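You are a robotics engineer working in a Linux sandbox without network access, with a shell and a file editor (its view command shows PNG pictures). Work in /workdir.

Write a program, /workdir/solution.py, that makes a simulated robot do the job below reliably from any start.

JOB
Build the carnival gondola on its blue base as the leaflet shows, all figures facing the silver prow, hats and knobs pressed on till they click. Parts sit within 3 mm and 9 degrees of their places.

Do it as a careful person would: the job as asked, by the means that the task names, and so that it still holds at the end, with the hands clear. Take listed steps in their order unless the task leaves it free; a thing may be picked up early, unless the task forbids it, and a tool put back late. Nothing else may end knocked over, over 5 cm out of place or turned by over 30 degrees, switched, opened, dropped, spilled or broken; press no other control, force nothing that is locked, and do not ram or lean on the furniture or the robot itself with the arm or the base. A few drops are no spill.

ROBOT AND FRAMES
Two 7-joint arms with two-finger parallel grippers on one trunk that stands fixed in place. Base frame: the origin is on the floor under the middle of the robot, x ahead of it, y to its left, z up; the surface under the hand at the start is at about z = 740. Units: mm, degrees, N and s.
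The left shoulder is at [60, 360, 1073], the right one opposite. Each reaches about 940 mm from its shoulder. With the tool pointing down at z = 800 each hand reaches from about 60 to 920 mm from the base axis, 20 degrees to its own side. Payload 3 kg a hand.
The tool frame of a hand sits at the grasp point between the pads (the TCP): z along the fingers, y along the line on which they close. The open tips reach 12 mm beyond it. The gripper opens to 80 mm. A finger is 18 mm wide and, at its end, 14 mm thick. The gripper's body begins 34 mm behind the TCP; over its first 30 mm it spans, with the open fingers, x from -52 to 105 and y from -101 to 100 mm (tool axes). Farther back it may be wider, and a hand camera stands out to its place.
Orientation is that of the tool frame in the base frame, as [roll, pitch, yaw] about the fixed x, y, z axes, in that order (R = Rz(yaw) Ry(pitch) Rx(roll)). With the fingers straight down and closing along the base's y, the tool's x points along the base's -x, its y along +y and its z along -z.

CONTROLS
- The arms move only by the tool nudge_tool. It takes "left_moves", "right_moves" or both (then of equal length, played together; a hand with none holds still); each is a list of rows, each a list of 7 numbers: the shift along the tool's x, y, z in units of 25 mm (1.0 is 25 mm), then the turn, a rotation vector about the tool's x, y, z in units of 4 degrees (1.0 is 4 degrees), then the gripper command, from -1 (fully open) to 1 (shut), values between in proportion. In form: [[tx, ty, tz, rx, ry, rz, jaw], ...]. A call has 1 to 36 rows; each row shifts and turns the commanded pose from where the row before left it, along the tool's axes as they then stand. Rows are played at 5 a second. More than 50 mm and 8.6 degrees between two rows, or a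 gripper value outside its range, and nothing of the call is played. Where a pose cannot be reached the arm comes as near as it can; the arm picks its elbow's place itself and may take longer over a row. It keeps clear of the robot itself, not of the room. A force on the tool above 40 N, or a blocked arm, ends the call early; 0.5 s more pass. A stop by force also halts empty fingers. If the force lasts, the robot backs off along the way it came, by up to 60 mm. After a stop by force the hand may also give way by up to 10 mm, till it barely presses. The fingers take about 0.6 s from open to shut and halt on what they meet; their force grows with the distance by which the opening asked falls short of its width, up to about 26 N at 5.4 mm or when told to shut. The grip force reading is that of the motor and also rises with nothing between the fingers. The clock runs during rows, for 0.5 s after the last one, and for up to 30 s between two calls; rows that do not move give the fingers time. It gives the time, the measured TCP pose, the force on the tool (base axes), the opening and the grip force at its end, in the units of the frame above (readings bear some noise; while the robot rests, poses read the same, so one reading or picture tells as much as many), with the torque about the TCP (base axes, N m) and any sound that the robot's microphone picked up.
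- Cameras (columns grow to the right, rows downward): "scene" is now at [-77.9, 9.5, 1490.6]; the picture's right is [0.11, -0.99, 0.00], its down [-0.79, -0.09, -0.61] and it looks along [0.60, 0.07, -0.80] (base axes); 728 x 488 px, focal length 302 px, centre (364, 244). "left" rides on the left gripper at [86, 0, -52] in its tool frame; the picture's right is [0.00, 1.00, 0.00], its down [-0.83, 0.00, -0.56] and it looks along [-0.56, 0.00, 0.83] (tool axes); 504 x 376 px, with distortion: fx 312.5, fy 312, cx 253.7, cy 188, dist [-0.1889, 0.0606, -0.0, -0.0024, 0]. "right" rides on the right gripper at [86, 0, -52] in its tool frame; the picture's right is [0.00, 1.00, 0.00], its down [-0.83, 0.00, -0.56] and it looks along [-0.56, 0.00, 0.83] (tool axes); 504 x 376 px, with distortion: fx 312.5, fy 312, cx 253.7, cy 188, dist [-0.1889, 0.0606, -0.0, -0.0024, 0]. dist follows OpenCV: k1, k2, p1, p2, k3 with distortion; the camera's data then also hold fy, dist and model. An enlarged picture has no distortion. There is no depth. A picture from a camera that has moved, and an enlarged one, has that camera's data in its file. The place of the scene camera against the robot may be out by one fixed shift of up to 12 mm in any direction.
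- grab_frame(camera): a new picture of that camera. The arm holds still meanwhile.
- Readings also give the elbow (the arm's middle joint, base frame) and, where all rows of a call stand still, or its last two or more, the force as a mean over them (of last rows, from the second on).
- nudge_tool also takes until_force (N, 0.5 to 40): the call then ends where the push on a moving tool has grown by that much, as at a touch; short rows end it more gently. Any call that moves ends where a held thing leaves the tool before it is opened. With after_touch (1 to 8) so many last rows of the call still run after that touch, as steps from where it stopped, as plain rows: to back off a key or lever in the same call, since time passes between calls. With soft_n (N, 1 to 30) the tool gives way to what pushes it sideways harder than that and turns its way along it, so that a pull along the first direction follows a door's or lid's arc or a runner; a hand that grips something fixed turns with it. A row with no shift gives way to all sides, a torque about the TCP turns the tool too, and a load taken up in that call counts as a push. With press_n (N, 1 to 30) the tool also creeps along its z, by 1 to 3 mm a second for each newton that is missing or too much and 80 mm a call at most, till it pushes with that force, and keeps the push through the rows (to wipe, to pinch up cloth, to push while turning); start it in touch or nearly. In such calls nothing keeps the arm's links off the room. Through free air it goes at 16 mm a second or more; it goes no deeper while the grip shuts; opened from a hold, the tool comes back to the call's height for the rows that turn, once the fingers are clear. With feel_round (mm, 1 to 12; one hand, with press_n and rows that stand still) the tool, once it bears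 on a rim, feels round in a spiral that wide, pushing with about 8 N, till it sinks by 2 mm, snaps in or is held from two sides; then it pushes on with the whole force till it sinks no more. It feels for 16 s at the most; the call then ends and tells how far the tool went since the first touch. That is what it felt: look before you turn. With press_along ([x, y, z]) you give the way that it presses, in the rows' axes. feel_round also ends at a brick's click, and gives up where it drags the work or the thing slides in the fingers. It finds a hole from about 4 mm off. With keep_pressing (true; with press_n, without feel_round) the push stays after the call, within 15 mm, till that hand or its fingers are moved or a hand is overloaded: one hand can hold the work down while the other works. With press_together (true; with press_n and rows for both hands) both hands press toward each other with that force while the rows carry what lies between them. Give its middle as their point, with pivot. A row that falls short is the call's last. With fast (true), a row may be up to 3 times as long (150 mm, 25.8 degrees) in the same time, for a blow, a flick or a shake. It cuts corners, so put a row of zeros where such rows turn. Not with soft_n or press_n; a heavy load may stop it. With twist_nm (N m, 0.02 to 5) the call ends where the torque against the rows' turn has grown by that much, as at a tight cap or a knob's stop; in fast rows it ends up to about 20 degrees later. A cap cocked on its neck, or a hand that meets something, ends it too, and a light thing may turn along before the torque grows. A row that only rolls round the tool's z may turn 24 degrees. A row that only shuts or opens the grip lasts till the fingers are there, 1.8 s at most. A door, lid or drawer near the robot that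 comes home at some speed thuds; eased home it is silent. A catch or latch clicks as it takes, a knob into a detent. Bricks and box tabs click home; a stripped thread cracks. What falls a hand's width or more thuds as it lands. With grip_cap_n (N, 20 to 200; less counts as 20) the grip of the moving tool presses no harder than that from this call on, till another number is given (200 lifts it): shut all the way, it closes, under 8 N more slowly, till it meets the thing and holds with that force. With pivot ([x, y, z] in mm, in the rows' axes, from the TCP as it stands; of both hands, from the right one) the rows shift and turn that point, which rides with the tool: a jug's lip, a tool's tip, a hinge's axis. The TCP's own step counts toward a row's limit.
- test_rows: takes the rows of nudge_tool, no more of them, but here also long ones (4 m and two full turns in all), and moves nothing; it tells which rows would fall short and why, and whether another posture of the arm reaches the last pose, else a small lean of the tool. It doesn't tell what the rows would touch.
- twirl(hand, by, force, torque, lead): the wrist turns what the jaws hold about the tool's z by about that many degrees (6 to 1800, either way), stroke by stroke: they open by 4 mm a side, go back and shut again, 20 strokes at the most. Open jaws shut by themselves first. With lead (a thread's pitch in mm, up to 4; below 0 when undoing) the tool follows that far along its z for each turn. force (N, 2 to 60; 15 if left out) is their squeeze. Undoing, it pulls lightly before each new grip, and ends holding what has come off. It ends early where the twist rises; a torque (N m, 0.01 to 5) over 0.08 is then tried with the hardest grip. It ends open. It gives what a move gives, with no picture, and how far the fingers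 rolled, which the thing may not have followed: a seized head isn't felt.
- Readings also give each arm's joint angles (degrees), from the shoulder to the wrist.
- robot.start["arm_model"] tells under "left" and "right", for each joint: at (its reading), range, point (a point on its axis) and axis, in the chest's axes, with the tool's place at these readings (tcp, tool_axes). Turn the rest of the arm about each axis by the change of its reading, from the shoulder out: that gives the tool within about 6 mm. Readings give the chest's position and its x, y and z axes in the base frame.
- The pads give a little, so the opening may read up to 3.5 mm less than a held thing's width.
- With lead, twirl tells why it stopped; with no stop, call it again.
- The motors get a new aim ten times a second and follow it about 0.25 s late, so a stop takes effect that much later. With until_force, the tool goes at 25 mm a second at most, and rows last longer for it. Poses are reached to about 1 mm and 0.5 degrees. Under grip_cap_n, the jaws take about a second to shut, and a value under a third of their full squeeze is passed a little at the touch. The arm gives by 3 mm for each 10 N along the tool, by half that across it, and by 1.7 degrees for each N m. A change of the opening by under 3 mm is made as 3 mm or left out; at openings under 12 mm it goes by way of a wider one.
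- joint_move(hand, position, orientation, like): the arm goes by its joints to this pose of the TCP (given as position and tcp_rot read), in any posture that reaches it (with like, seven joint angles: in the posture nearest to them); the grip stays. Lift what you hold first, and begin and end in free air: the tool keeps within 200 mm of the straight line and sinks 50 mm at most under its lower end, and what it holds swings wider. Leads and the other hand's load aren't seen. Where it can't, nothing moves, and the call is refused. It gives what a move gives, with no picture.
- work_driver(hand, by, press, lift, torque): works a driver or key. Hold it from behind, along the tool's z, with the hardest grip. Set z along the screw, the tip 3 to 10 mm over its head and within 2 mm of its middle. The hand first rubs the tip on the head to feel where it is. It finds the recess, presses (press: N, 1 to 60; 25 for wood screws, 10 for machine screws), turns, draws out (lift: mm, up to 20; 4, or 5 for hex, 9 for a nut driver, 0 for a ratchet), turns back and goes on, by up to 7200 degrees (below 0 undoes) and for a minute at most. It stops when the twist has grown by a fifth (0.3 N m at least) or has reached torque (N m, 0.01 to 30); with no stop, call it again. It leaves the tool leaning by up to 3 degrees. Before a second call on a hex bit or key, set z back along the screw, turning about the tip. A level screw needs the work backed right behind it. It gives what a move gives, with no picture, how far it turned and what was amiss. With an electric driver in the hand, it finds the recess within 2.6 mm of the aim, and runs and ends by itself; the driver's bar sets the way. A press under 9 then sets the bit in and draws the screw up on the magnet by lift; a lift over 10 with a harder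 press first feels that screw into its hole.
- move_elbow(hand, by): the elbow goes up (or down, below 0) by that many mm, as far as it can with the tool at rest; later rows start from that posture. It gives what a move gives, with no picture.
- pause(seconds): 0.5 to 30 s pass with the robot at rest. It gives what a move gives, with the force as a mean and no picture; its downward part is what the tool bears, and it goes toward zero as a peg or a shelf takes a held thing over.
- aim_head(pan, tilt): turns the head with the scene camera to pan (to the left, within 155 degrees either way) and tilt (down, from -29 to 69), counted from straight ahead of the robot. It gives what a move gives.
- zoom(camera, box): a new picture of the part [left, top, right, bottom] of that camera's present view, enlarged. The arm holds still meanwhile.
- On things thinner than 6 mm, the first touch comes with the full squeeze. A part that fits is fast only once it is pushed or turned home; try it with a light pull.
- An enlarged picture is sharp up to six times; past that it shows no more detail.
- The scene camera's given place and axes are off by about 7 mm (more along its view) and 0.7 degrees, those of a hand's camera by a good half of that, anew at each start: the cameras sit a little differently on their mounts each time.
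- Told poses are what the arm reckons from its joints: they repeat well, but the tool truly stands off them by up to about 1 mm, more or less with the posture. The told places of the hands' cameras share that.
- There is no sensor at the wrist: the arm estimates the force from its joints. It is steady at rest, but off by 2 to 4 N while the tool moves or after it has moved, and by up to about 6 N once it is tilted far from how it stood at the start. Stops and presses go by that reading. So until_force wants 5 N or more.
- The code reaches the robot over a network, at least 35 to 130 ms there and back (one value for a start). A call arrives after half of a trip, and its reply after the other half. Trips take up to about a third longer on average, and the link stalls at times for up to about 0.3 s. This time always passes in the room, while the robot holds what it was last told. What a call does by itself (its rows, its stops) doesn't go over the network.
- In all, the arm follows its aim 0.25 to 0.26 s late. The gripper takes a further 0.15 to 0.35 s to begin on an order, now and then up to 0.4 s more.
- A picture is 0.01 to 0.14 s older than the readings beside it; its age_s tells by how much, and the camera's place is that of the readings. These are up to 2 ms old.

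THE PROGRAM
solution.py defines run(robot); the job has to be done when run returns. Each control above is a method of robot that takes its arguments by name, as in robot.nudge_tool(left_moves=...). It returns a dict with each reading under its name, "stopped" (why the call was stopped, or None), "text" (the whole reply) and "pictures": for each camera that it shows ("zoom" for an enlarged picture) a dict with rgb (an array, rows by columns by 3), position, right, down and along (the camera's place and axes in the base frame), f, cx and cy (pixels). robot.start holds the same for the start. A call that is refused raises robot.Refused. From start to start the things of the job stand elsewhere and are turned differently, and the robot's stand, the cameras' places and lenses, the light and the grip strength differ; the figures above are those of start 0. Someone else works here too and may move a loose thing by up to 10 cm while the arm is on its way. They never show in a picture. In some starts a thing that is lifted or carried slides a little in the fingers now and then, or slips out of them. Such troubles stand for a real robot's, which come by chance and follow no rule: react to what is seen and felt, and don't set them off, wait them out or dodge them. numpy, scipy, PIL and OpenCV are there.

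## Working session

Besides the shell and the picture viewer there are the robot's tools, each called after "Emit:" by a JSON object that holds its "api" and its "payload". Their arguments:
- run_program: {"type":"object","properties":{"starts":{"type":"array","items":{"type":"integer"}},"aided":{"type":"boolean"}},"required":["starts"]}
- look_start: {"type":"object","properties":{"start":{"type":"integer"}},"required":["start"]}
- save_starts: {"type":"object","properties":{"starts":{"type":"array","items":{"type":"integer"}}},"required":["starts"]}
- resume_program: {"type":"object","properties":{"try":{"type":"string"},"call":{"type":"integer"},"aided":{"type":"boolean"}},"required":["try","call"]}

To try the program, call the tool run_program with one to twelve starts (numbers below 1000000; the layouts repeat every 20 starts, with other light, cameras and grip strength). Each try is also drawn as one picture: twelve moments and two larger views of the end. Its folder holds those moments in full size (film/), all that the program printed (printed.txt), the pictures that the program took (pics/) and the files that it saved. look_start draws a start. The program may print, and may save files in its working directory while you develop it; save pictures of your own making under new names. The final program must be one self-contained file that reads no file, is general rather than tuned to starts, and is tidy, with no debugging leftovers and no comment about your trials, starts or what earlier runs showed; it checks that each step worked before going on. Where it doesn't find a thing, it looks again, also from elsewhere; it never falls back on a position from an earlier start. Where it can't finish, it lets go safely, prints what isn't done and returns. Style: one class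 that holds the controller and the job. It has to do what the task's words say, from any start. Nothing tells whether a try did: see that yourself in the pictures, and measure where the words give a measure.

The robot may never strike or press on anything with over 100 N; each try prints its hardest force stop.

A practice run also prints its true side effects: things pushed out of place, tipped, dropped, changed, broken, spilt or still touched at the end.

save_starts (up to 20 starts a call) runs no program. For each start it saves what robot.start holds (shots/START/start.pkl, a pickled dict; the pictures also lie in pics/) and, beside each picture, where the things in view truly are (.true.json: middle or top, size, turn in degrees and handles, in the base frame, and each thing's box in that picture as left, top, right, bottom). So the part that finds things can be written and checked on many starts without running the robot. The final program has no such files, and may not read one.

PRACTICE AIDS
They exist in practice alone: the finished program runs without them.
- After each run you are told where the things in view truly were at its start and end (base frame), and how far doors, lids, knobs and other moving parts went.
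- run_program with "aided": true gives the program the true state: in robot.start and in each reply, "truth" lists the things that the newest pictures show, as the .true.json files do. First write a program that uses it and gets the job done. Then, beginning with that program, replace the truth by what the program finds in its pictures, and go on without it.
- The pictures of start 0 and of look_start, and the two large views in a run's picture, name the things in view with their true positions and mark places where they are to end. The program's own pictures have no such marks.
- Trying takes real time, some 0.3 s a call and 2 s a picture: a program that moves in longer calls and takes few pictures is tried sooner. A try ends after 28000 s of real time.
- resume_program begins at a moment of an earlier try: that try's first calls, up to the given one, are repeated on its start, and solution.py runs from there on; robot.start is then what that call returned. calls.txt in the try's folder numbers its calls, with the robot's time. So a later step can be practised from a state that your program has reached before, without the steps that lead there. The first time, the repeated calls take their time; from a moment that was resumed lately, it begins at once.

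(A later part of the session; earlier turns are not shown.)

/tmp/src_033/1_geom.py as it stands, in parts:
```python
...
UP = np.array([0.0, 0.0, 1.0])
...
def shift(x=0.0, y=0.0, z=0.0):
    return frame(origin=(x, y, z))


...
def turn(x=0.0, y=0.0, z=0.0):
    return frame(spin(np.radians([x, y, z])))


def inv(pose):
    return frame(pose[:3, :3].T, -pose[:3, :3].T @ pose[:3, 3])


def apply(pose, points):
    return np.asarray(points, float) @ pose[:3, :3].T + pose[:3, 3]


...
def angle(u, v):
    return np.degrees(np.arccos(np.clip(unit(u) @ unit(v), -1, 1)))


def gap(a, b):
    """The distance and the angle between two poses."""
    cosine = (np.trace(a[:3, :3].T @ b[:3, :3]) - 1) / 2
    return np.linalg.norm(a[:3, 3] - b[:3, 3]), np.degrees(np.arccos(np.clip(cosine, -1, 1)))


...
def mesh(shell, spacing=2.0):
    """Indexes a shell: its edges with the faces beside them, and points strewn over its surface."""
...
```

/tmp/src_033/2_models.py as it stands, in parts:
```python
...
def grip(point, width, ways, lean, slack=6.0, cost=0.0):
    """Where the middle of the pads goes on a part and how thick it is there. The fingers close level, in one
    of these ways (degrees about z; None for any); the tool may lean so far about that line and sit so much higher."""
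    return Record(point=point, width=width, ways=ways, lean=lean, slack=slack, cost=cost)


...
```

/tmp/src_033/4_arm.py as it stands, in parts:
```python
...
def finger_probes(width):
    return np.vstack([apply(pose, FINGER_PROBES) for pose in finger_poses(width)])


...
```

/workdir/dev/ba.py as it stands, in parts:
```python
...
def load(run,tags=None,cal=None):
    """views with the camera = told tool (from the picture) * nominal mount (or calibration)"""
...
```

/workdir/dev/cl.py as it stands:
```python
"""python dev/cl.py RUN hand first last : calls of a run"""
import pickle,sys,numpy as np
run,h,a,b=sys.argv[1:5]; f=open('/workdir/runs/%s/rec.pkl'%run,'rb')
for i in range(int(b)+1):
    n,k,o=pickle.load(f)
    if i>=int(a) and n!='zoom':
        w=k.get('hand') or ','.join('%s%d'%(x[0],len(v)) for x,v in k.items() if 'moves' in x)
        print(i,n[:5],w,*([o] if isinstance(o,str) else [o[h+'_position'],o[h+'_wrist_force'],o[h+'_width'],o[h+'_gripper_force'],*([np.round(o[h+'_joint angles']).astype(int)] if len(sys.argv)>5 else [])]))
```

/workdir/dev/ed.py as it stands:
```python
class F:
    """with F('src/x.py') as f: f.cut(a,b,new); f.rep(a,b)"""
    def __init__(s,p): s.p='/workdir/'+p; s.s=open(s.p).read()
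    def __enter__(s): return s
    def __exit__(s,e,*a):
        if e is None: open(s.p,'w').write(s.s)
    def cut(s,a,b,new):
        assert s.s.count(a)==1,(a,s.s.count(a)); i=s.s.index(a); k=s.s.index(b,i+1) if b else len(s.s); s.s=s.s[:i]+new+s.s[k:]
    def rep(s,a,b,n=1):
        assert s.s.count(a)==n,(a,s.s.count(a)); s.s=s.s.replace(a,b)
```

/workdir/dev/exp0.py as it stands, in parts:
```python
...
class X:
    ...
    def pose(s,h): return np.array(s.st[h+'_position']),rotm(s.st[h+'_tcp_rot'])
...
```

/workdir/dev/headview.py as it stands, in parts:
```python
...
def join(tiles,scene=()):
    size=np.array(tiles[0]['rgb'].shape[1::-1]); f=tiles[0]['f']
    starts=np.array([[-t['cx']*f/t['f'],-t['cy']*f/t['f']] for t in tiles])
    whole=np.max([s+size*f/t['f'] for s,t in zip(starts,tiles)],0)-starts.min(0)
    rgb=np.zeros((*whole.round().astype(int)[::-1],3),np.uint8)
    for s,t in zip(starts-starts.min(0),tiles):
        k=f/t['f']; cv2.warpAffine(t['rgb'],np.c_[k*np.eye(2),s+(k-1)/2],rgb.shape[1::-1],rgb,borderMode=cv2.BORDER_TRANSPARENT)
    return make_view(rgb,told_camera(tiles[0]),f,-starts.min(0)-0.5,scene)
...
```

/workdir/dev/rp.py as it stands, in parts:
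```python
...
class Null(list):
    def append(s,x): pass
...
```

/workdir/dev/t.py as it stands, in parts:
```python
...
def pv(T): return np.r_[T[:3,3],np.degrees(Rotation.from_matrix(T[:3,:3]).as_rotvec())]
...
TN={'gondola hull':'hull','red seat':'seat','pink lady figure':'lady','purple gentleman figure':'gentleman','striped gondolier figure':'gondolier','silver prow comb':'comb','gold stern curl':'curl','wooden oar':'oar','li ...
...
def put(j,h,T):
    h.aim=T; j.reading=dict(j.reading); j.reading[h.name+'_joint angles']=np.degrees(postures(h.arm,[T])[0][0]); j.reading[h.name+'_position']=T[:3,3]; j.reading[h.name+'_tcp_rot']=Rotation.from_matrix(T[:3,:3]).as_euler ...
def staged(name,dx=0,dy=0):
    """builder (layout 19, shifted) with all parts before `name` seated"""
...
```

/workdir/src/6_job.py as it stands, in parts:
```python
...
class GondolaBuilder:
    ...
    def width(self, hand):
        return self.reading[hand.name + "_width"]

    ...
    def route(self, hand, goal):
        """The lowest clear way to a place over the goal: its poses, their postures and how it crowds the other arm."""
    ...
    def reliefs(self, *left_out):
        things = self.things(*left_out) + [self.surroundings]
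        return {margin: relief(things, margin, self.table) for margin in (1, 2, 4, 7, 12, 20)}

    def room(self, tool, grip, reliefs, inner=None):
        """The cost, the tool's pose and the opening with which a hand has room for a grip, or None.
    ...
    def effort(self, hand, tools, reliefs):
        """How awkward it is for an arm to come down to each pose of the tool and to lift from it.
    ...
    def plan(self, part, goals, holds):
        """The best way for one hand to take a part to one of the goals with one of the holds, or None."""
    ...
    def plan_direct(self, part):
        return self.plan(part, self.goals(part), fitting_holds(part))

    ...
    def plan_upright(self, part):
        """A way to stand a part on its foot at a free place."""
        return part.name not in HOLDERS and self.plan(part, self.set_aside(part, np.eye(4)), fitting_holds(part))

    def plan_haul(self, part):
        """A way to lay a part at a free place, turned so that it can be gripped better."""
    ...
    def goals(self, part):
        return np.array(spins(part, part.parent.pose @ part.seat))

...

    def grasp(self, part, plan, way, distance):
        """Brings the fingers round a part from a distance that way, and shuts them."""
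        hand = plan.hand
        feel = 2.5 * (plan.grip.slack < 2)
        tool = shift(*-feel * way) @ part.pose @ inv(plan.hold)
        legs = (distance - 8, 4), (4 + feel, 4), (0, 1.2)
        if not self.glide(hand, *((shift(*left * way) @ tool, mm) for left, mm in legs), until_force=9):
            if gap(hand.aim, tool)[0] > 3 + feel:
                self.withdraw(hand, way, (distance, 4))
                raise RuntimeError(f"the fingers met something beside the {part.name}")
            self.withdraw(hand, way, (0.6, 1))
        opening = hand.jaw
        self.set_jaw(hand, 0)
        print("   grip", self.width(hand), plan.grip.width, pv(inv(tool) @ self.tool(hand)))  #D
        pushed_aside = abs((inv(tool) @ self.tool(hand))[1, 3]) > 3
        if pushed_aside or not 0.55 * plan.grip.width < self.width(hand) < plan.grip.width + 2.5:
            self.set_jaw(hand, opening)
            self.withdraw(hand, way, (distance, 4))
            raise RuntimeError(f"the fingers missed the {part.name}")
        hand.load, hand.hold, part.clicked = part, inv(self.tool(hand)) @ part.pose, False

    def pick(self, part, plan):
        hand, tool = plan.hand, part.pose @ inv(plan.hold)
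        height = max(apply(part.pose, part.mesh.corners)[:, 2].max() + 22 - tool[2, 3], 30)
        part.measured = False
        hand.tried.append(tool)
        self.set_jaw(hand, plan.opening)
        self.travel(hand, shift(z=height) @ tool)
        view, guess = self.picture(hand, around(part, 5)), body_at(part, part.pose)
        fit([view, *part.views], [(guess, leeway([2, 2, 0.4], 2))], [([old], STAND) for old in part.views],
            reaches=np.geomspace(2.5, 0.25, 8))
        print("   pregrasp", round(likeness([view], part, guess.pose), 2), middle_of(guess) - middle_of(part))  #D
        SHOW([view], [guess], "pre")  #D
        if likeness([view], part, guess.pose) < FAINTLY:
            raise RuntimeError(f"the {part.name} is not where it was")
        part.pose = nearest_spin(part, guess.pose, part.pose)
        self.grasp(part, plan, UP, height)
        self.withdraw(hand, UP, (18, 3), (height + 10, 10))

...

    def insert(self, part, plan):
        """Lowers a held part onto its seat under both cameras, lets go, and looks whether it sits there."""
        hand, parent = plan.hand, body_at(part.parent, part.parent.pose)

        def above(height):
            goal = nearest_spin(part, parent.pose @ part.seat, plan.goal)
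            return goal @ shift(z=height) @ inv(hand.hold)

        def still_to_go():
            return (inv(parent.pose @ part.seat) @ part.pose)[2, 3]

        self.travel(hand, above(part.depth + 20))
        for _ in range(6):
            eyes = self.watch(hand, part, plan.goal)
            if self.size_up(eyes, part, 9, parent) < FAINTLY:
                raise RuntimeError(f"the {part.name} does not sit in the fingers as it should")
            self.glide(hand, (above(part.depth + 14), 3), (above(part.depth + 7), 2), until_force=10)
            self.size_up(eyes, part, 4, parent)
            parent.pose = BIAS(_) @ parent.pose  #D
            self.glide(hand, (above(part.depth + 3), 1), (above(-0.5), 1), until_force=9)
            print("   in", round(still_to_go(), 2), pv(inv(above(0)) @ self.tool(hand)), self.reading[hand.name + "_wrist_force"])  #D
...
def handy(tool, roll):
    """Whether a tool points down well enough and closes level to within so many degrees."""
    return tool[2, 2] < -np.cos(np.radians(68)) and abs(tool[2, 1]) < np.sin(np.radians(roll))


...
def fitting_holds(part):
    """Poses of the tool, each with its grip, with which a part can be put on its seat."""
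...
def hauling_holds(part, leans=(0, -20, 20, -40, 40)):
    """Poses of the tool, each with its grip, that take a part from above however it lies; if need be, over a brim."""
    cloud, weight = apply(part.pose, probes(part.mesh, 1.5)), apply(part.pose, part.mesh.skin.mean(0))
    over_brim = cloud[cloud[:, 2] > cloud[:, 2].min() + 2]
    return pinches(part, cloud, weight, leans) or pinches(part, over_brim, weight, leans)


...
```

```bash
cd /workdir && python dev/cl.py 032_start232 right 658 668 j; python dev/cl.py 033_start240 left 348 356 j; for r in 029_start207 035_start267 029_start204; do grep -n . runs/$r/printed.txt | head -3; done; ls runs/032_start232/show | tail -12
```

```text
658 nudge r2 [584.2, 13.8, 904.3] [-0.3, 0.0, 0.6] 32.1 0.2 [ 33  28   3 106  -2  47 -53]
659 joint right [561.1, -156.4, 898.9] [1.0, 0.1, 1.4] 32.1 0.1 [ 21  13   1 129  -1  37 -72]
660 joint right [535.4, -327.1, 882.1] [0.8, 0.0, 0.4] 32.1 0.1 [  8   7  -4 142   0  31 -96]
661 nudge r8 [535.3, -328.0, 794.6] [0.3, -0.3, 2.4] 32.1 0.1 [  3  21   1 141  -1  18 -95]
662 pause  [535.3, -327.9, 794.6] [0.3, -0.2, 2.4] 32.1 0.1 [  3  21   1 141  -1  18 -95]
664 nudge r12 [534.9, -326.4, 766.4] [1.5, 1.2, 2.3] 32.1 0.6 [  8  25  -4 143  -3   5 -87]
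665 nudge r8 [534.6, -326.3, 795.9] [1.2, -0.6, 0.5] 32.1 0.0 [  8  20  -4 145  -4   9 -87]
666 joint left [534.8, -326.5, 795.7] [2.2, -1.0, 1.2] 32.1 0.1 [  8  20  -4 145  -4   9 -87]
667 joint left [534.8, -326.7, 795.7] [2.5, 0.3, 0.0] 32.1 0.1 [  8  20  -4 145  -4   9 -87]
668 pause  [534.9, -326.6, 795.7] [2.5, 0.4, 0.0] 32.1 0.0 [  8  20  -4 145  -4   9 -87]
348 nudge l2 [438.0, -20.0, 904.3] [0.5, 0.0, 0.0] 33.6 0.1 [  39   13    5  129    3   39 -108]
349 joint left [339.1, -82.2, 821.2] [0.9, 2.4, 0.7] 33.6 0.1 [ 68  36  -1 105 -26  75 -24]
350 nudge l3 [339.0, -81.2, 792.6] [1.4, 2.6, 2.2] 33.6 0.1 [ 67  40  -1 105 -26  73 -24]
351 pause  [339.1, -81.3, 792.9] [1.3, 2.6, 2.4] 33.6 0.0 [ 67  40  -1 105 -26  73 -24]
353 nudge l11 [339.5, -82.8, 766.8] [1.7, 2.9, 0.9] 33.6 0.0 [ 67  43  -1 103 -26  71 -23]
354 nudge l8 [338.9, -82.8, 797.3] [0.7, 3.0, 0.5] 33.6 0.0 [ 67  39  -1 104 -26  73 -24]
355 nudge l1 [339.0, -82.6, 820.6] [0.9, 2.4, 2.1] 33.6 0.1 [ 67  36   0 105 -26  75 -24]
356 joint left [396.9, 77.0, 1034.5] [0.3, 0.2, 0.3] 33.6 0.0 [ 40 -17   1 144  -1  51  26]
1:Trouble: the arm fell short
2:Trouble: the fingers met something beside the first knob
3:The gondola is built.
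1:Trouble: the black hat slipped out of the fingers
2:Trouble: there is no way to grip the black hat
3:Trouble: there is no way to grip the black hat
1:Trouble: the fingers missed the first knob
2:The gondola is built.
053_bluepole.png
054_firstknob.png
055_firstknob.png
056_firstknob.png
057_firstknob.png
058_secondknob.png
059_secondknob.png
060_secondknob.png
061_secondknob.png
062_secondknob.png
063_secondknob.png
064_hull.png
```

Emit:
{"api": "save_starts", "payload": {"starts": [260,267]}}

```text
shots/260: start.pkl, pics/000_scene.true.json, pics/000_right.true.json, pics/000_left.true.json
shots/267: start.pkl, pics/000_scene.true.json, pics/000_right.true.json, pics/000_left.true.json
```

```bash
cd /workdir && for n in 720 743 789; do python -c "
import json;j=json.load(open('runs/035_start260/pics/${n}_zoom.json'));print({k:j[k] for k in j if k in('position','right','down','along','f','cx','cy')})"; done; cat dev/mc.py; cat src/3b_search.py | sed -n 1,140p
```

```text
{'position': [589.8, -248.4, 834.5], 'right': [0.6408, 0.7677, 0.0012], 'down': [0.6352, -0.5312, 0.5606], 'along': [0.431, -0.3585, -0.8281], 'f': 1800.0, 'cx': 231.7, 'cy': -202.7}
{'position': [712.2, -352.3, 861.2], 'right': [-0.6413, -0.7674, -0.0004], 'down': [-0.7432, 0.6209, 0.2493], 'along': [-0.191, 0.1601, -0.9684], 'f': 1764.2, 'cx': 231.6, 'cy': -312.9}
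{'position': [551.5, -278.8, 834.3], 'right': [0.0013, 1.0, -0.0041], 'down': [0.8254, 0.0013, 0.5647], 'along': [0.5647, -0.0042, -0.8254], 'f': 1774.3, 'cx': 232.3, 'cy': -57.0}
"""python dev/mc.py seed count : how often a fallen part near the gondola cannot be gripped"""
import os
os.environ['OMP_NUM_THREADS']=os.environ['OPENBLAS_NUM_THREADS']='1'
exec(open('/workdir/dev/t.py').read())
def fallen(name,rng,xr=(-200,260),yr=(-70,150)):
    j,part=staged(name,*[(0,0),(50,-100),(100,0),(0,50)][rng.integers(4)])
    j.leaflet.pose=j.base.pose@shift(rng.uniform(-70,70),rng.uniform(165,215),-27)@turn(z=90+rng.uniform(-15,15))
    sides=resting_sides(part); G=relief([j.board,j.base],0,j.table); A=relief(j.things(part),0,j.table)
    while True:
        side=sides[rng.integers(name not in('straw hat','black hat'),len(sides))]
        P=j.base.pose@shift(rng.uniform(*xr),rng.uniform(*yr),0)@turn(z=rng.uniform(0,360))@frame(Rotation.align_vectors([-UP],[side])[0].as_matrix())@shift(*-part.mesh.middle)
        pts=np.r_[part.mesh.corners,part.mesh.skin]; P=shift(z=sunk(G,[P],pts)[0])@P; c=apply(P,pts)
        if abs(height_at(G,apply(P,part.mesh.middle))-c[:,2].min())<1 and sunk(A,[P],pts)[0]<.1: part.pose=P; return j,part
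def can(j,part,holds):
    outer,inner=j.reliefs(),j.reliefs(part); holds=sorted(holds,key=lambda h:slant(h[0]))
    holds=[h for h in holds if sunk(outer[4],[h[0]],PALM_PROBES[::4])[0]+4<h[1].slack]
    if not holds: return False
    E=np.minimum(*[j.effort(h,np.array([t for t,_ in holds]),outer) for h in j.hands])
    return any(e<12 and j.room(t,g,outer,inner) for e,(t,g) in zip(E,holds))
def touch(j,part):
    inner=j.reliefs(part); c=apply(part.pose,part.mesh.skin); top=c[c[:,2]>c[:,2].max()-2].mean(0)
    T=np.array([shift(*top)@turn(z=w)@on_tips(lean) for w in range(0,360,15) for lean in range(-60,61,10)])
    T=T[np.maximum(sunk(inner[4],T,PALM_PROBES)+4,sunk(inner[2],T,finger_probes(0))+1)<0]
    return len(T)>0 and np.minimum(*[j.effort(h,T,inner) for h in j.hands]).min()<12
if __name__=='__main__':
  rng=np.random.default_rng(int(sys.argv[1]))
  for name in ('comb','lantern','gentleman','straw hat','black hat','oar','blue pole','second knob'):
    R=[];t=time.time()
    for k in range(int(sys.argv[2])):
        j,part=fallen(name,rng); a=can(j,part,hauling_holds(part)); b=a or can(j,part,hauling_holds(part,range(-60,61,10))); c=b or touch(j,part); R.append((a,b,c))
        if not b: print('    ',name,apply(inv(j.base.pose),middle_of(part)).round(),'touch'*int(c),flush=True)
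    print(name,np.mean(R,0),round(time.time()-t),flush=True)
# ------------------------------------------------------------------------------------------ search

# The least and the most hue (degrees), saturation and value that each paint shows.
PAINTS = {
    "black": ((-180, 0.00, 0), (180, 0.30, 58)), "white": ((-180, 0.00, 80), (180, 0.22, 255)),
    "gold": ((32, 0.62, 60), (50, 1.00, 255)), "silver": ((-180, 0.00, 70), (180, 0.42, 255)),
    "red": ((-6, 0.55, 35), (10, 1.00, 255)), "bluish": ((-145, 0.30, 35), (-125, 1.00, 255)),
    "pink": ((-26, 0.48, 50), (-10, 0.75, 255)), "purple": ((-105, 0.38, 25), (-70, 0.85, 255)),
    "skin": ((20, 0.22, 90), (38, 0.45, 255)), "hair": ((0, 0.20, 20), (32, 0.55, 68)),
    "straw": ((39, 0.36, 90), (52, 0.58, 255)), "oak": ((28, 0.53, 50), (37, 0.75, 255)),
    "water": ((-164, 0.45, 50), (-148, 0.90, 255)), "reddish": ((-6, 0.25, 35), (10, 1.00, 255)),
    "bare": ((-180, 0.00, 45), (180, 0.38, 255)),
}
STRIPES = {"red stripes": "reddish", "blue stripes": "bluish"}
TABLE = 740.0  # about the height of the table
ATTITUDES = np.array([frame(rotation) for rotation in Rotation.random(4000, 0).as_matrix()])
STAND = leeway(0.9, 0.1)  # how far a hand's camera may stand off its told place
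CLEARLY, FAIRLY, FAINTLY = 0.8, 0.6, 0.42  # grades of likeness


def paint_map(rgb, paint):
    """How well each pixel goes with a paint, from 0 to 1."""
    if paint in STRIPES:
        return np.maximum(paint_map(rgb, STRIPES[paint]), 0.7 * paint_map(rgb, "white"))
    colours = cv2.cvtColor(rgb.astype(np.float32), cv2.COLOR_RGB2HSV)
    colours[..., 0] = (colours[..., 0] + 180) % 360 - 180
    colours -= colours.clip(*np.float32(PAINTS[paint]))
    return np.exp(-(colours ** 2 @ np.float32([6, 0.09, 18]) ** -2))


def paint_share(colours, paint):
    """How well colours go with a paint. Stripes have to show both their colours."""
    both = (STRIPES[paint], "white") if paint in STRIPES else ()
    return min([paint_map(colours, paint).mean()] + [5 * paint_map(colours, one).mean() for one in both])


def paints_of(body):
    return sorted(set(body.mesh.paints) & {*PAINTS, *STRIPES})


def paint_spots(view, body, count):
    """Pixels where the view should show the body's paints, and these paints."""
    shape, eye = body.mesh, view.camera[:3, 3]
    faces, spots = shape.skin_faces[:4 * count], shape.skin[:4 * count]
    facing = (shape.normals[faces] * unit(apply(inv(body.pose), eye) - spots)).sum(1) > 0.35
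    keep = np.flatnonzero(facing & np.isin(shape.paints[faces], [*PAINTS, *STRIPES]))[:count]
    points = apply(body.pose, spots[keep])
    seen = in_picture(view, project(view, points)) & ~hidden(eye, points, scene_with(view.scene, body), 0.2)
    return project(view, points[seen]), shape.paints[faces[keep[seen]]]


def shrunk(view, middle, radius, density):
    """The part of a view round a point, with no more than so many pixels for each mm."""
    factor = min(1.0, density / scale_at(view, middle))
    corners = project(view, middle + radius * np.array(list(itertools.product((-1, 1), repeat=3))))
    low = corners.min(0).clip(0, view.size - 12 / factor).clip(0).astype(int)
    high = np.maximum(corners.max(0), low + 12 / factor).astype(int)
    rgb = cv2.resize(view.rgb[low[1]:high[1], low[0]:high[0]], None, fx=factor, fy=factor, interpolation=cv2.INTER_AREA)
    eye = view.camera[:3, 3]
    near = [body for body in view.scene if body.pose is not None and np.linalg.norm(
        np.cross(middle_of(body) - eye, unit(middle - eye))) < body.mesh.radius + radius]
    return make_view(rgb, view.camera, view.f * factor, (view.centre - low + 0.5) * factor - 0.5, near)


def edge_maps(view):
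    """How clear an edge there is at or beside each pixel, for eight directions."""
    tones, grain = tones_and_grain(view.packed)
    across, down = cv2.Sobel(tones, -1, 1, 0, scale=1 / 8), cv2.Sobel(tones, -1, 0, 1, scale=1 / 8)
    xx, xy, yy = (np.einsum("ijk,ijk->ij", a, b) for a, b in ((across, across), (across, down), (down, down)))
    del across, down
    for double in np.arange(8, dtype=np.float32) * np.pi / 4:
        excess = (xx - yy) * np.cos(double) + 2 * xy * np.sin(double)
        strength = np.sqrt(np.abs(xx + yy + excess) / 2) - np.sqrt(np.abs(xx + yy - excess) / 2)
        strength = np.maximum(strength - 0.5 * grain, 0)
        yield strength / (strength + 0.04 * (tones[..., 0] + 24))


def best(scored):
    return max(scored, key=lambda entry: entry[0])


def grid(step, *reaches):
    """Offsets along the three axes, up to the reaches either way."""
    steps = [step * np.arange(-(reach // step), reach // step + 1) for reach in reaches]
    return np.stack(np.meshgrid(*steps), -1).reshape(-1, 3)


def density_for(body):
    """The pixels for each mm at which a body is searched for."""
    return max(20 / body.mesh.radius, 0.9 if body.mesh.radius < 100 else 0.35)


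def seek(views, body, poses, offsets, density):
    """Shifts each pose by the offset with which the body best matches the views. Returns (score, pose), best first."""
    middles = np.array([apply(pose, body.mesh.middle) for pose in poses])
    middle = middles.mean(0)
    radius = body.mesh.radius + np.abs(middles - middle).max() + np.abs(offsets).max()
    paints = paints_of(body)
    scores = np.zeros((len(poses), len(offsets)), np.float32)
    for view in views:
        view = shrunk(view, middle, radius, density)
        layers = np.array([*edge_maps(view), *(paint_map(view.rgb, paint) for paint in paints)], np.float32)
        moves = (project(view, middle + offsets) - project(view, middle)).round().astype(int)
        border = np.abs(moves).max()
        layers = np.pad(layers, [(0, 0), (border, border), (border, border)])
        strides = [1, layers.shape[2]]
        moves, move_of = np.unique(moves @ strides, return_inverse=True)

        def response(pixels, layer):
            cells = (pixels.round().astype(int) + border) @ strides + layer * layers[0].size
            return layers.take(cells[:, None] + moves).sum(0) / (len(cells) + 6)

        for k, pose in enumerate(poses):
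            _, pixels, normals = outline(view, body_at(body, pose), 110)
            edges = response(pixels, np.round(np.arctan2(normals[:, 1], normals[:, 0]) * 8 / np.pi).astype(int) % 8)
            pixels, names = paint_spots(view, body_at(body, pose), 70)
            scores[k] += np.sqrt(edges * response(pixels, 8 + np.searchsorted(paints, names)))[move_of]
    tops = scores.max(1) / len(views)
    return [(tops[k], shift(*offsets[scores[k].argmax()]) @ poses[k]) for k in np.argsort(-tops)]


def edge_match(view, body):
    """The share of the body's edges that the view shows where they should be."""
    points, pixels, normals = outline(view, body, 500)
    if not len(points):
        return 0.0
    tolerance = max(1.0, 0.3 * np.median(scale_at(view, points)))
    offsets, clear = nearest_edges(view, pixels, normals, 1.5 * tolerance)
    return (clear * np.exp(-(offsets / tolerance) ** 2)).sum() / (len(points) + 10)


def colours_seen(view, body):
    """The colours that a view shows on a body, and the paints that the body has there."""
    pixels, names = paint_spots(view, body, 200)
    return view.rgb[tuple(pixels.round().astype(int).T[::-1])], names


def paint_match(view, body):
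    """How well the view shows each of the body's paints where it should be."""
    colours, names = colours_seen(view, body)
```

```bash
cd /workdir && python - <<'E'
import json
for s in (260,267):
    j=json.load(open('shots/%d/pics/000_scene.true.json'%s))
    for t in (j if isinstance(j,list) else j.get('things',j)):
        if any(w in str(t)[:80] for w in('knob','base','leaf','board','black')): print(s,t)
E
```

```text
260 {'name': 'black hat', 'centre': [533.0, 379.0, 757.0], 'size': [25.0, 28.0, 11.0], 'yaw': -90.0, 'tilt': 0, 'foot_top_z': [751.0, 762.0], 'box': [264, 217, 274, 226]}
260 {'name': 'gold knob', 'centre': [658.0, -308.0, 747.0], 'size': [14.0, 14.0, 18.0], 'yaw': 66.0, 'tilt': 90, 'foot_top_z': [740.0, 754.0]}
260 {'name': 'gold knob', 'centre': [519.0, -263.0, 758.0], 'size': [14.0, 14.0, 18.0], 'yaw': -109.0, 'tilt': 90, 'foot_top_z': [750.0, 766.0]}
260 {'name': 'canal base', 'centre': [533.0, 30.0, 763.0], 'size': [350.0, 130.0, 24.0], 'yaw': -90.0, 'tilt': 0, 'foot_top_z': [751.0, 775.0], 'box': [325, 209, 459, 264]}
267 {'name': 'black hat', 'centre': [533.0, 329.0, 757.0], 'size': [25.0, 28.0, 11.0], 'yaw': -90.0, 'tilt': 0, 'foot_top_z': [751.0, 762.0], 'box': [237, 236, 246, 244]}
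267 {'name': 'gold knob', 'centre': [427.0, -267.0, 758.0], 'size': [14.0, 14.0, 18.0], 'yaw': -88.0, 'tilt': 90, 'foot_top_z': [751.0, 765.0]}
267 {'name': 'gold knob', 'centre': [546.0, -277.0, 758.0], 'size': [14.0, 14.0, 18.0], 'yaw': 121.0, 'tilt': 90, 'foot_top_z': [751.0, 765.0]}
267 {'name': 'canal base', 'centre': [533.0, -20.0, 763.0], 'size': [350.0, 130.0, 24.0], 'yaw': -90.0, 'tilt': 0, 'foot_top_z': [751.0, 775.0], 'box': [295, 211, 409, 253]}
```

```bash
cd /workdir && grep -n "knob" runs/033_start240/log.txt | cut -c1-200; grep -A30 "PLAN second knob" runs/033_start240/log.txt | grep -E "grip|pregrasp|#" | cut -c1-200; grep -h "PLAN.*knob" runs/03[0-3]*/log.txt | awk '{print $4, $7, $8}' | sort | uniq -c; grep -h "PLAN" runs/03[0-3]*/log.txt | grep -v direct | sed 's/ call.*//' | cut -c1-90 | sort | head -80
```

```text
17:   spot first knob [0.67 0.59 0.57 0.13 0.5  0.12 0.13 0.13 0.12 0.14]
18:   spot second knob [0.59 0.57 0.13 0.41 0.59 0.12 0.13 0.13 0.12 0.14]
33:   inspect first knob 2 0.83 [ 655.07 -314.38  744.48  -65.41 -100.46 -118.01] 
34:   inspect second knob 2 1.13 [ 527.37 -265.61  755.23   30.01  -90.35  -58.43] 
167:PLAN first knob direct right 4.39 22 34 tilts [37, 52] call 708
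174:   DONE first knob 1.35 0.6 t 1246.0
179:PLAN second knob haul right 4.51 32 39 tilts [0, 0] call 753
184:   inspect second knob 2 1.12 [355.27 -66.04 758.15 102.07 -48.59  13.14] 
185:PLAN second knob haul right 1.7 34 34 tilts [0, 0] call 782
189:   inspect second knob 2 1.1 [352.19 151.74 758.17  67.01 -93.88 -33.83] 
190:PLAN second knob direct right 4.67 34 34 tilts [53, 60] call 808
197:   DONE second knob 1.48 0.9 t 1420.4
202:   review second knob [0.7  0.81]
203:   review first knob [0.71 0.83]
   pregrasp 1.16 [-1.06 -1.9   1.74]
   # 760 nudge_tool ["stopped in row 12 (right hand): the force on the tool changed by as much as was asked; the commanded pose now lies on the row's line, as far along as the tool got"]
   grip 17.7 19 [-0.46  0.05 -2.89 -0.18  0.16 -0.16]
   # 770 nudge_tool ["stopped in row 13 (right hand): the force on the tool changed by as much as was asked; the commanded pose now lies on the row's line, as far along as the tool got"]
   pregrasp 1.2 [-0.59 -0.82  2.54]
   grip 13.3 14 [-0.66 -0.05 -0.43 -0.06  0.23  0.17]
   # 798 nudge_tool ["stopped in row 14 (right hand): the force on the tool changed by as much as was asked; the commanded pose now lies on the row's line, as far along as the tool got"]
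   pregrasp 1.16 [0.31 0.46 2.74]
   grip 13.3 14 [-0.08  0.06 -0.37  0.08  0.01  0.03]
   # 847 nudge_tool ['heard: snap']
      1 direct 18 34
      1 direct 18 40
      4 direct 22 34
      2 direct 27 34
     46 direct 34 34
      4 direct 40 34
      1 direct 40 40
      2 haul 27 34
      2 haul 29 36
      2 haul 31 38
      5 haul 32 39
      4 haul 34 34
      4 haul 37 37
      3 haul 38 38
      1 haul 39 39
      2 haul 40 34
      2 haul 43 37
      2 haul 45 39
PLAN black hat handover left 3.39 48 48 tilts [20, 97]
PLAN curl haul right 4.66 13 25 tilts [0, 0]
PLAN first knob haul left 3.55 38 38 tilts [0, 0]
PLAN first knob haul right 2.73 27 34 tilts [20, 20]
PLAN first knob haul right 2.99 40 34 tilts [20, 20]
PLAN first knob haul right 4.25 32 39 tilts [0, 0]
PLAN first knob haul right 4.38 32 39 tilts [0, 0]
PLAN first knob haul right 4.45 32 39 tilts [0, 0]
PLAN first knob haul right 4.65 45 39 tilts [0, 0]
PLAN first knob haul right 4.71 29 36 tilts [20, 20]
PLAN first knob haul right 4.74 43 37 tilts [0, 0]
PLAN gentleman upright left 3.92 37 37 tilts [25, 67]
PLAN gentleman upright left 3.93 37 37 tilts [25, 68]
PLAN gondolier haul left 2.3 40 40 tilts [0, 0]
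PLAN gondolier upright left 3.89 37 37 tilts [26, 68]
PLAN gondolier upright left 4.68 37 37 tilts [27, 68]
PLAN gondolier upright left 5.75 37 37 tilts [26, 68]
PLAN gondolier upright right 4.43 37 43 tilts [25, 67]
PLAN lady upright left 3.87 37 37 tilts [26, 68]
PLAN lantern haul left 3.65 56 68 tilts [0, 0]
PLAN red pole handover right 1.51 31 31 tilts [0, 81]
PLAN red pole haul right 1.95 37 31 tilts [0, 0]
PLAN seat handover right 1.89 54 54 tilts [20, 20]
PLAN seat haul left 2.36 57 64 tilts [0, 0]
PLAN seat upright left 4.74 53 53 tilts [22, 67]
PLAN seat upright left 5.81 41 53 tilts [22, 67]
PLAN seat upright right 4.76 53 53 tilts [30, 60]
PLAN second knob haul left 2.82 34 34 tilts [0, 0]
PLAN second knob haul right 1.7 34 34 tilts [0, 0]
PLAN second knob haul right 2.48 34 34 tilts [20, 20]
PLAN second knob haul right 2.55 40 34 tilts [0, 0]
PLAN second knob haul right 2.65 34 34 tilts [20, 20]
PLAN second knob haul right 3.23 37 37 tilts [0, 0]
PLAN second knob haul right 3.41 38 38 tilts [0, 0]
PLAN second knob haul right 3.58 31 38 tilts [0, 0]
PLAN second knob haul right 3.67 29 36 tilts [0, 0]
PLAN second knob haul right 3.69 38 38 tilts [0, 0]
PLAN second knob haul right 3.79 37 37 tilts [0, 0]
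PLAN second knob haul right 3.81 27 34 tilts [20, 20]
PLAN second knob haul right 3.94 43 37 tilts [0, 0]
PLAN second knob haul right 3.96 37 37 tilts [0, 0]
PLAN second knob haul right 3.96 39 39 tilts [0, 0]
PLAN second knob haul right 4.2 32 39 tilts [0, 0]
PLAN second knob haul right 4.2 37 37 tilts [0, 0]
PLAN second knob haul right 4.51 32 39 tilts [0, 0]
PLAN second knob haul right 4.61 31 38 tilts [20, 20]
PLAN second knob haul right 4.84 45 39 tilts [0, 0]
```

```bash
cd /workdir && cat > /tmp/e1.py <<'E'
import os
os.environ['OMP_NUM_THREADS']='1'
exec(open('/workdir/dev/t.py').read())
j,part=staged('second knob')
print(pv(j.base.pose),pv(j.leaflet.pose),j.table)
j,part=staged('second knob',533-j.base.pose[0,3],30-j.base.pose[1,3])
for dz in (0,-2.5):
  # knob axis: tip to picture-left in 720
  ax=-np.array([.64,.77,0]); a=np.degrees(np.arctan2(ax[1],ax[0]))
  for da in (0,10):
    part.pose=shift(658,-308,j.table+7+dz)@turn(z=a+da)@turn(y=90)@shift(*-part.mesh.middle)
    t=time.time(); p=j.plan_direct(part); print('direct',p and (p.cost,p.opening,p.hand.name), 'upright',j.plan_upright(part) and 1)
    p=j.plan_haul(part); print('haul',p.cost,p.grip.width,p.grip.cost,p.opening,p.hand.name,time.time()-t, pv(p.goal))
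    H=hauling_holds(part); outer,inner=j.reliefs(),j.reliefs(part)
    E=j.effort(j.hands[1],np.array([t for t,_ in H]),outer)
    rows=[]
    for e,(t,g) in zip(E,H):
        r=j.room(t,g,outer,inner); rows.append((e+g.cost+(r.cost if r else 99),g.width,round(g.cost,2),round(e,2),r and round(r.cost,2),round(g.slack,1),round(np.degrees(np.arctan2(t[1,1],t[0,1])))))
    for r in sorted(rows,key=lambda r:r[0])[:8]: print('    ',r)
E
python /tmp/e1.py
```

```text
[532.59 -19.7  765.48  -0.    -0.   -90.01] [697.49 -83.31 738.48  -0.     0.    14.39] 738.676059374855
direct None upright None
haul 3.8724266652374184 19 3.5313496676988327 39 right 5.257634401321411 [344.49 -61.14 757.13  76.39  64.4  -76.39]
     (np.float64(3.552773886951845), 18, np.float64(3.17), np.float64(0.38), np.float64(0.0), np.float64(4.6), -130)
     (np.float64(3.6532427996616197), 19, np.float64(3.53), np.float64(0.12), np.float64(0.0), np.float64(4.6), 40)
     (np.float64(3.8510467635296117), 19, np.float64(3.53), np.float64(0.32), np.float64(0.0), np.float64(4.6), -140)
     (np.float64(3.8997443959623155), 19, np.float64(3.6), np.float64(0.3), np.float64(0.0), np.float64(4.6), -150)
     (np.float64(3.9111015301800682), 19, np.float64(3.61), np.float64(0.3), np.float64(0.0), np.float64(4.6), -150)
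     (np.float64(3.9934879871603624), 19, np.float64(3.87), np.float64(0.12), np.float64(0.0), np.float64(4.6), 40)
     (np.float64(4.072338586477116), 18, np.float64(3.17), np.float64(0.1), np.float64(0.8), np.float64(4.6), 50)
     (np.float64(4.192722450818187), 19, np.float64(3.87), np.float64(0.32), np.float64(0.0), np.float64(4.6), -140)
direct None upright None
haul 3.93074237462543 19 3.6010535274611595 39 right 4.890391826629639 [342.94 -61.01 757.13  69.08  69.41 -69.08]
     (np.float64(3.7219628300660763), 19, np.float64(3.6), np.float64(0.12), np.float64(0.0), np.float64(4.6), 40)
     (np.float64(3.735042969547844), 19, np.float64(3.61), np.float64(0.12), np.float64(0.0), np.float64(4.6), 40)
     (np.float64(3.90985528305299), 19, np.float64(3.53), np.float64(0.38), np.float64(0.0), np.float64(4.6), -130)
     (np.float64(3.920812637429113), 19, np.float64(3.6), np.float64(0.32), np.float64(0.0), np.float64(4.6), -140)
     (np.float64(3.932454726395078), 19, np.float64(3.61), np.float64(0.32), np.float64(0.0), np.float64(4.6), -140)
     (np.float64(4.25163616341498), 18, np.float64(3.17), np.float64(0.08), np.float64(1.0), np.float64(4.6), 60)
     (np.float64(4.430089188124549), 19, np.float64(3.53), np.float64(0.1), np.float64(0.8), np.float64(4.6), 50)
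     (np.float64(4.4911343065599665), 17, np.float64(4.04), np.float64(0.28), np.float64(0.17), np.float64(6.8), -160)
direct None upright None
haul 4.119991197667119 19 3.5313496676988327 39 right 4.498295783996582 [344.49 -61.14 757.13  76.39  64.4  -76.39]
     (np.float64(3.806962135104788), 18, np.float64(3.17), np.float64(0.38), np.float64(0.25), np.float64(4.6), -130)
     (np.float64(3.903242744154889), 19, np.float64(3.53), np.float64(0.12), np.float64(0.25), np.float64(4.6), 40)
     (np.float64(4.102601507043863), 19, np.float64(3.53), np.float64(0.32), np.float64(0.25), np.float64(4.6), -140)
     (np.float64(4.150444093102217), 19, np.float64(3.6), np.float64(0.3), np.float64(0.25), np.float64(4.6), -150)
     (np.float64(4.161808005273677), 19, np.float64(3.61), np.float64(0.3), np.float64(0.25), np.float64(4.6), -150)
     (np.float64(4.243487928868034), 19, np.float64(3.87), np.float64(0.12), np.float64(0.25), np.float64(4.6), 40)
     (np.float64(4.322338537456916), 18, np.float64(3.17), np.float64(0.1), np.float64(1.05), np.float64(4.6), 50)
     (np.float64(4.444221939141625), 19, np.float64(3.87), np.float64(0.32), np.float64(0.25), np.float64(4.6), -140)
direct None upright None
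haul 4.177814270603527 19 3.6010535274611595 39 right 4.744329214096069 [342.94 -61.01 757.13  69.08  69.41 -69.08]
     (np.float64(3.9719627717611985), 19, np.float64(3.6), np.float64(0.12), np.float64(0.25), np.float64(4.6), 40)
     (np.float64(3.9850429137442975), 19, np.float64(3.61), np.float64(0.12), np.float64(0.25), np.float64(4.6), 40)
     (np.float64(4.1640271169189385), 19, np.float64(3.53), np.float64(0.38), np.float64(0.25), np.float64(4.6), -130)
     (np.float64(4.172294132348435), 19, np.float64(3.6), np.float64(0.32), np.float64(0.25), np.float64(4.6), -140)
     (np.float64(4.183990774436277), 19, np.float64(3.61), np.float64(0.32), np.float64(0.25), np.float64(4.6), -140)
     (np.float64(4.501636120597866), 18, np.float64(3.17), np.float64(0.08), np.float64(1.25), np.float64(4.6), 60)
     (np.float64(4.594799338142735), 17, np.float64(3.34), np.float64(0.0), np.float64(1.25), np.float64(5.7), 120)
     (np.float64(4.68008913910986), 19, np.float64(3.53), np.float64(0.1), np.float64(1.05), np.float64(4.6), 50)
```

```bash
cd /workdir && cat > /tmp/e1.py <<'E'
import os
os.environ['OMP_NUM_THREADS']='1'
exec(open('/workdir/dev/t.py').read())
j,part=staged('second knob')
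j,part=staged('second knob',533-j.base.pose[0,3],30-j.base.pose[1,3])
ax=-np.array([.64,.77,0]); a=np.degrees(np.arctan2(ax[1],ax[0]))
part.pose=shift(658,-308,j.table+7)@turn(z=a)@turn(y=90)@shift(*-part.mesh.middle)
H=hauling_holds(part); outer,inner=j.reliefs(),j.reliefs(part)
E=j.effort(j.hands[1],np.array([t for t,_ in H]),outer)
rows=[]
for e,(t,g) in zip(E,H):
    r=j.room(t,g,outer,inner)
    if g.width<17 and t[2,2]<-.99: print(g.width,round(g.cost,2),round(e,2),r and round(r.cost,2),round(g.slack,1),round(np.degrees(np.arctan2(t[1,1],t[0,1]))),t[:3,3])
print(len(H), part.mesh.radius)
# direct
holds=fitting_holds(part); carry=j.goals(part)[0]@inv(part.pose)
hs=[(t,g) for t,g in holds if handy(t,25) and handy(carry@t,12)]
for h in j.hands:
  E=j.effort(h,np.array([t for t,_ in hs]),outer)
  print(h.name,[(round(e,1),round(angle(t[:3,2],-UP)),bool(j.room(t,g,outer,inner))) for e,(t,g) in zip(E,hs)])
E
python /tmp/e1.py
```

```text
16 4.24 0.01 1.33 5.8 110 [ 665.3  -303.32  751.68]
16 4.24 0.29 1.0 5.8 -70 [ 665.3  -303.32  751.68]
15 4.0 0.0 1.38 4.8 120 [ 654.57 -308.71  751.68]
15 4.0 0.47 1.38 4.8 -60 [ 654.57 -308.71  751.68]
16 4.16 0.0 1.33 5.8 120 [ 659.63 -305.48  751.68]
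16 4.16 0.47 1.33 5.8 -60 [ 659.63 -305.48  751.68]
16 5.26 0.01 0.8 5.8 120 [ 664.83 -302.48  751.68]
16 5.26 0.47 0.8 5.8 -60 [ 664.83 -302.48  751.68]
15 4.28 0.0 1.0 5.2 130 [ 655.3  -309.74  751.68]
15 4.28 0.82 1.0 5.2 -50 [ 655.3  -309.74  751.68]
15 4.4 0.0 None 5.8 130 [ 659.7  -305.66  751.68]
15 4.4 0.82 None 5.8 -50 [ 659.7  -305.66  751.68]
15 7.57 0.0 None 5.8 130 [ 664.3  -301.8   751.68]
15 7.57 0.83 None 5.8 -50 [ 664.3  -301.8   751.68]
14 2.59 0.0 None 5.8 140 [ 655.98 -310.41  751.68]
14 2.59 1.43 None 5.8 -40 [ 655.98 -310.41  751.68]
14 1.28 0.0 None 5.8 140 [ 659.82 -305.8   751.68]
14 1.28 1.43 None 5.8 -40 [ 659.82 -305.8   751.68]
14 2.34 0.0 None 5.8 140 [ 663.67 -301.19  751.68]
14 2.34 1.42 None 5.8 -40 [ 663.67 -301.19  751.68]
15 4.24 0.0 None 5.5 150 [ 656.74 -310.94  751.68]
15 4.24 0.81 None 5.5 -30 [ 656.74 -310.94  751.68]
15 4.88 0.0 None 5.8 150 [ 659.99 -305.89  751.68]
15 4.88 0.84 None 5.8 -30 [ 659.99 -305.89  751.68]
15 7.8 0.0 None 5.8 150 [ 662.99 -300.69  751.68]
15 7.8 0.87 None 5.8 -30 [ 662.99 -300.69  751.68]
15 4.84 0.01 None 5.8 160 [ 657.9  -311.48  751.68]
15 4.84 0.46 None 5.8 -20 [ 657.9  -311.48  751.68]
16 4.51 0.0 None 5.8 160 [ 660.18 -305.92  751.68]
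16 4.51 0.48 None 5.8 -20 [ 660.18 -305.92  751.68]
16 6.63 0.0 None 5.8 160 [ 662.23 -300.28  751.68]
16 6.63 0.5 None 5.8 -20 [ 662.23 -300.28  751.68]
16 4.14 0.01 None 5.8 170 [ 661.35 -299.96  751.68]
16 4.14 0.31 None 5.8 -10 [ 661.35 -299.96  751.68]
16 5.79 0.04 None 6.8 -160 [ 657.66 -300.18  751.68]
16 5.79 0.18 None 6.8 20 [ 657.66 -300.18  751.68]
16 5.31 0.18 None 6.8 -100 [ 665.69 -306.97  751.68]
16 5.31 0.04 1.33 6.8 80 [ 665.69 -306.97  751.68]
540 10.74316542217423
left [(np.float64(inf), 68, False), (np.float64(inf), 60, False), (np.float64(inf), 52, False), (np.float64(inf), 45, False), (np.float64(inf), 38, False), (np.float64(inf), 30, False), (np.float64(inf), 23, False), (np.float64(inf), 61, False), (np.float64(inf), 54, False), (np.float64(inf), 47, False), (np.float64(inf), 40, False), (np.float64(inf), 33, False), (np.float64(inf), 27, False), (np.float64(inf), 27, False), (np.float64(inf), 33, False), (np.float64(inf), 40, False), (np.float64(inf), 47, False), (np.float64(inf), 54, False), (np.float64(inf), 61, False), (np.float64(inf), 23, False), (np.float64(inf), 30, False), (np.float64(inf), 38, False), (np.float64(inf), 45, False), (np.float64(inf), 52, False), (np.float64(inf), 60, False), (np.float64(inf), 68, False), (np.float64(inf), 27, False), (np.float64(inf), 33, False), (np.float64(inf), 40, False), (np.float64(inf), 47, False), (np.float64(inf), 54, False), (np.float64(inf), 61, False), (np.float64(inf), 61, False), (np.float64(inf), 54, False), (np.float64(inf), 47, False), (np.float64(inf), 40, False), (np.float64(inf), 33, False), (np.float64(inf), 27, False)]
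right [(np.float64(inf), 68, False), (np.float64(inf), 60, False), (np.float64(2.0), 52, False), (np.float64(1.5), 45, False), (np.float64(1.1), 38, False), (np.float64(0.8), 30, False), (np.float64(0.5), 23, False), (np.float64(inf), 61, False), (np.float64(2.2), 54, False), (np.float64(4.2), 47, False), (np.float64(3.3), 40, False), (np.float64(2.1), 33, False), (np.float64(1.2), 27, False), (np.float64(0.7), 27, False), (np.float64(0.9), 33, False), (np.float64(1.2), 40, False), (np.float64(1.6), 47, False), (np.float64(2.0), 54, False), (np.float64(inf), 61, False), (np.float64(0.6), 23, False), (np.float64(0.8), 30, False), (np.float64(1.1), 38, False), (np.float64(1.4), 45, False), (np.float64(1.9), 52, False), (np.float64(inf), 60, False), (np.float64(inf), 68, False), (np.float64(1.5), 27, False), (np.float64(2.6), 33, False), (np.float64(3.7), 40, False), (np.float64(4.4), 47, False), (np.float64(2.0), 54, False), (np.float64(inf), 61, False), (np.float64(inf), 61, False), (np.float64(2.0), 54, False), (np.float64(1.5), 47, False), (np.float64(1.1), 40, False), (np.float64(0.8), 33, False), (np.float64(0.5), 27, False)]
```

```bash
cd /workdir && cp -r src src_034 && cat > /tmp/p.py <<'E'
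exec(open('/workdir/dev/ed.py').read())
with F('/workdir/src/6_job.py') as f:
    f.rep('''    def grasp(self, part, plan, way, distance):
        """Brings the fingers round a part from a distance that way, and shuts them."""
        hand = plan.hand
        feel = 2.5 * (plan.grip.slack < 2)
        tool''','''    def grasp(self, part, plan, way, distance, feel=0.0):
        """Brings the fingers round a part from a distance that way, feels so much farther for a touch, and shuts."""
        hand = plan.hand
        tool''')
    f.rep("if gap(hand.aim, tool)[0] > 3 + feel:","if gap(hand.aim, tool)[0] > 3 + 1.8 * feel:")
    f.rep('''        self.grasp(part, plan, UP, height)
''','''        tips = apply(inv(plan.hold), finger_probes(plan.opening))
        shallow = apply(part.pose, tips)[:, 2].min() < apply(part.pose, part.mesh.corners)[:, 2].min() + 2
        self.grasp(part, plan, UP, height, 2.5 * (shallow or plan.grip.slack < 2))
''')
    f.rep('''    def insert(self, part, plan):''','''    def carry(self, hand, goal):
        """Takes a part to a pose over the base, from the side if it would else pass along the hull's narrow well."""
        way = apply(inv(self.base.pose), np.linspace(hand.aim[:3, 3], goal[:3, 3], 100))
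        over_well = np.all(np.abs(way[:, :2] - [0, -8]) < [55, 25], axis=1).mean() * gap(hand.aim, goal)[0]
        beside = shift(*-90 * self.base.pose[:3, 1]) @ goal
        if over_well > 60 and self.route(hand, beside):
            print("   beside", round(over_well))  #D
            self.travel(hand, beside)
        self.travel(hand, goal)

    def insert(self, part, plan):''')
    f.rep("        self.travel(hand, above(part.depth + 20))\n","        self.carry(hand, above(part.depth + 20))\n")
    f.rep('''print("   grip", self.width(hand), plan.grip.width,''','''print("   grip", self.width(hand), plan.grip.width, "feel", feel,''')
E
python /tmp/p.py && diff src_034/6_job.py src/6_job.py
cat > dev/ev_via.py <<'E'
"""routes by way of the side for all layouts' true start places"""
import os
os.environ['OMP_NUM_THREADS']='1'
exec(open('/workdir/dev/t.py').read())
for k in range(20):
    T={}
    fs=glob.glob('/workdir/shots/%d/pics/000_scene.true.json'%k)
    if not fs: continue
    for t in json.load(open(fs[0])): T[TN.get(t['name'],t['name'])]=t
    out=[]
    for name in ('curl','gentleman','black hat'):
        j,part=staged(name); b=T['canal base']['centre']; j,part=staged(name,b[0]-j.base.pose[0,3],b[1]-j.base.pose[1,3])
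        if name!='curl':
            if name not in T or T[name]['tilt']>5: continue
            c=T[name]['centre']; part.pose=shift(c[0],c[1],j.base.pose[2,3]-16)@turn(z=T[name]['yaw'])
        p=j.plan_direct(part)
        if not p: out.append(name+' noplan'); continue
        h=p.hand; put(j,h,shift(z=45)@part.pose@inv(p.hold)); h.load,h.hold=part,p.hold; j.reading[h.name+'_width']=p.grip.width
        goal=p.goal@shift(z=part.depth+20)@inv(p.hold); direct=j.route(h,goal); log=[]
        def travel(hand,g):
            r=j.route(hand,g); log.append(r and (len(r.poses)-1,round(r.poses[:,2,3].min()),round(r.poses[:,2,3].max()),round(r.crowded))); put(j,hand,g)
        j.travel=travel; so=sys.stdout; sys.stdout=open(os.devnull,'w'); j.carry(h,goal); sys.stdout=so
        out.append('%s %s d%s %s'%(name[:5],h.name[0],direct and round(direct.poses[:,2,3].max()),log))
    print(k,' | '.join(out),flush=True)
E
ls shots | tr '\n' ' '; python dev/ev_via.py
```

```text
0 1 10 11 12 13 14 15 16 17 18 19 2 260 267 3 4 5 6 7 8 9 Traceback (most recent call last):
  File "/tmp/p.py", line 2, in <module>
    with F('/workdir/src/6_job.py') as f:
         ~^^^^^^^^^^^^^^^^^^^^^^^^^
  File "<string>", line 3, in __init__
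FileNotFoundError: [Errno 2] No such file or directory: '/workdir//workdir/src/6_job.py'
Traceback (most recent call last):
  File "/workdir/dev/ev_via.py", line 9, in <module>
    for t in json.load(open(fs[0])): T[TN.get(t['name'],t['name'])]=t
                                              ~^^^^^^^^
TypeError: string indices must be integers, not 'str'
```

```bash
cd /workdir && sed -i "s|F('/workdir/src/6_job.py')|F('src/6_job.py')|" /tmp/p.py && python /tmp/p.py && diff src_034/6_job.py src/6_job.py; sed -i "s|json.load(open(fs\[0\])):|json.load(open(fs[0]))['things']:|" dev/ev_via.py; python dev/ev_via.py
```

```text
639,640c639,640
<     def grasp(self, part, plan, way, distance):
<         """Brings the fingers round a part from a distance that way, and shuts them."""
---
>     def grasp(self, part, plan, way, distance, feel=0.0):
>         """Brings the fingers round a part from a distance that way, feels so much farther for a touch, and shuts."""
642d641
<         feel = 2.5 * (plan.grip.slack < 2)
646c645
<             if gap(hand.aim, tool)[0] > 3 + feel:
---
>             if gap(hand.aim, tool)[0] > 3 + 1.8 * feel:
652c651
<         print("   grip", self.width(hand), plan.grip.width, pv(inv(tool) @ self.tool(hand)))  #D
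---
>         print("   grip", self.width(hand), plan.grip.width, "feel", feel, pv(inv(tool) @ self.tool(hand)))  #D
675c674,676
<         self.grasp(part, plan, UP, height)
---
>         tips = apply(inv(plan.hold), finger_probes(plan.opening))
>         shallow = apply(part.pose, tips)[:, 2].min() < apply(part.pose, part.mesh.corners)[:, 2].min() + 2
>         self.grasp(part, plan, UP, height, 2.5 * (shallow or plan.grip.slack < 2))
751a753,762
>     def carry(self, hand, goal):
>         """Takes a part to a pose over the base, from the side if it would else pass along the hull's narrow well."""
>         way = apply(inv(self.base.pose), np.linspace(hand.aim[:3, 3], goal[:3, 3], 100))
>         over_well = np.all(np.abs(way[:, :2] - [0, -8]) < [55, 25], axis=1).mean() * gap(hand.aim, goal)[0]
>         beside = shift(*-90 * self.base.pose[:3, 1]) @ goal
>         if over_well > 60 and self.route(hand, beside):
>             print("   beside", round(over_well))  #D
>             self.travel(hand, beside)
>         self.travel(hand, goal)
> 
763c774
<         self.travel(hand, above(part.depth + 20))
---
>         self.carry(hand, above(part.depth + 20))
0 curl l d881 [(4, 881, 881, 0), (1, 881, 881, 0)] | gentl l d907 [(4, 908, 908, 0), (1, 853, 853, 0)] | black l d888 [(4, 877, 877, 0), (1, 856, 856, 0)]Traceback (most recent call last):
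  File "/workdir/dev/ev_via.py", line 12, in <module>
    j,part=staged(name); b=T['canal base']['centre']; j,part=staged(name,b[0]-j.base.pose[0,3],b[1]-j.base.pose[1,3])
                           ~^^^^^^^^^^^^^^
KeyError: 'canal base'
```

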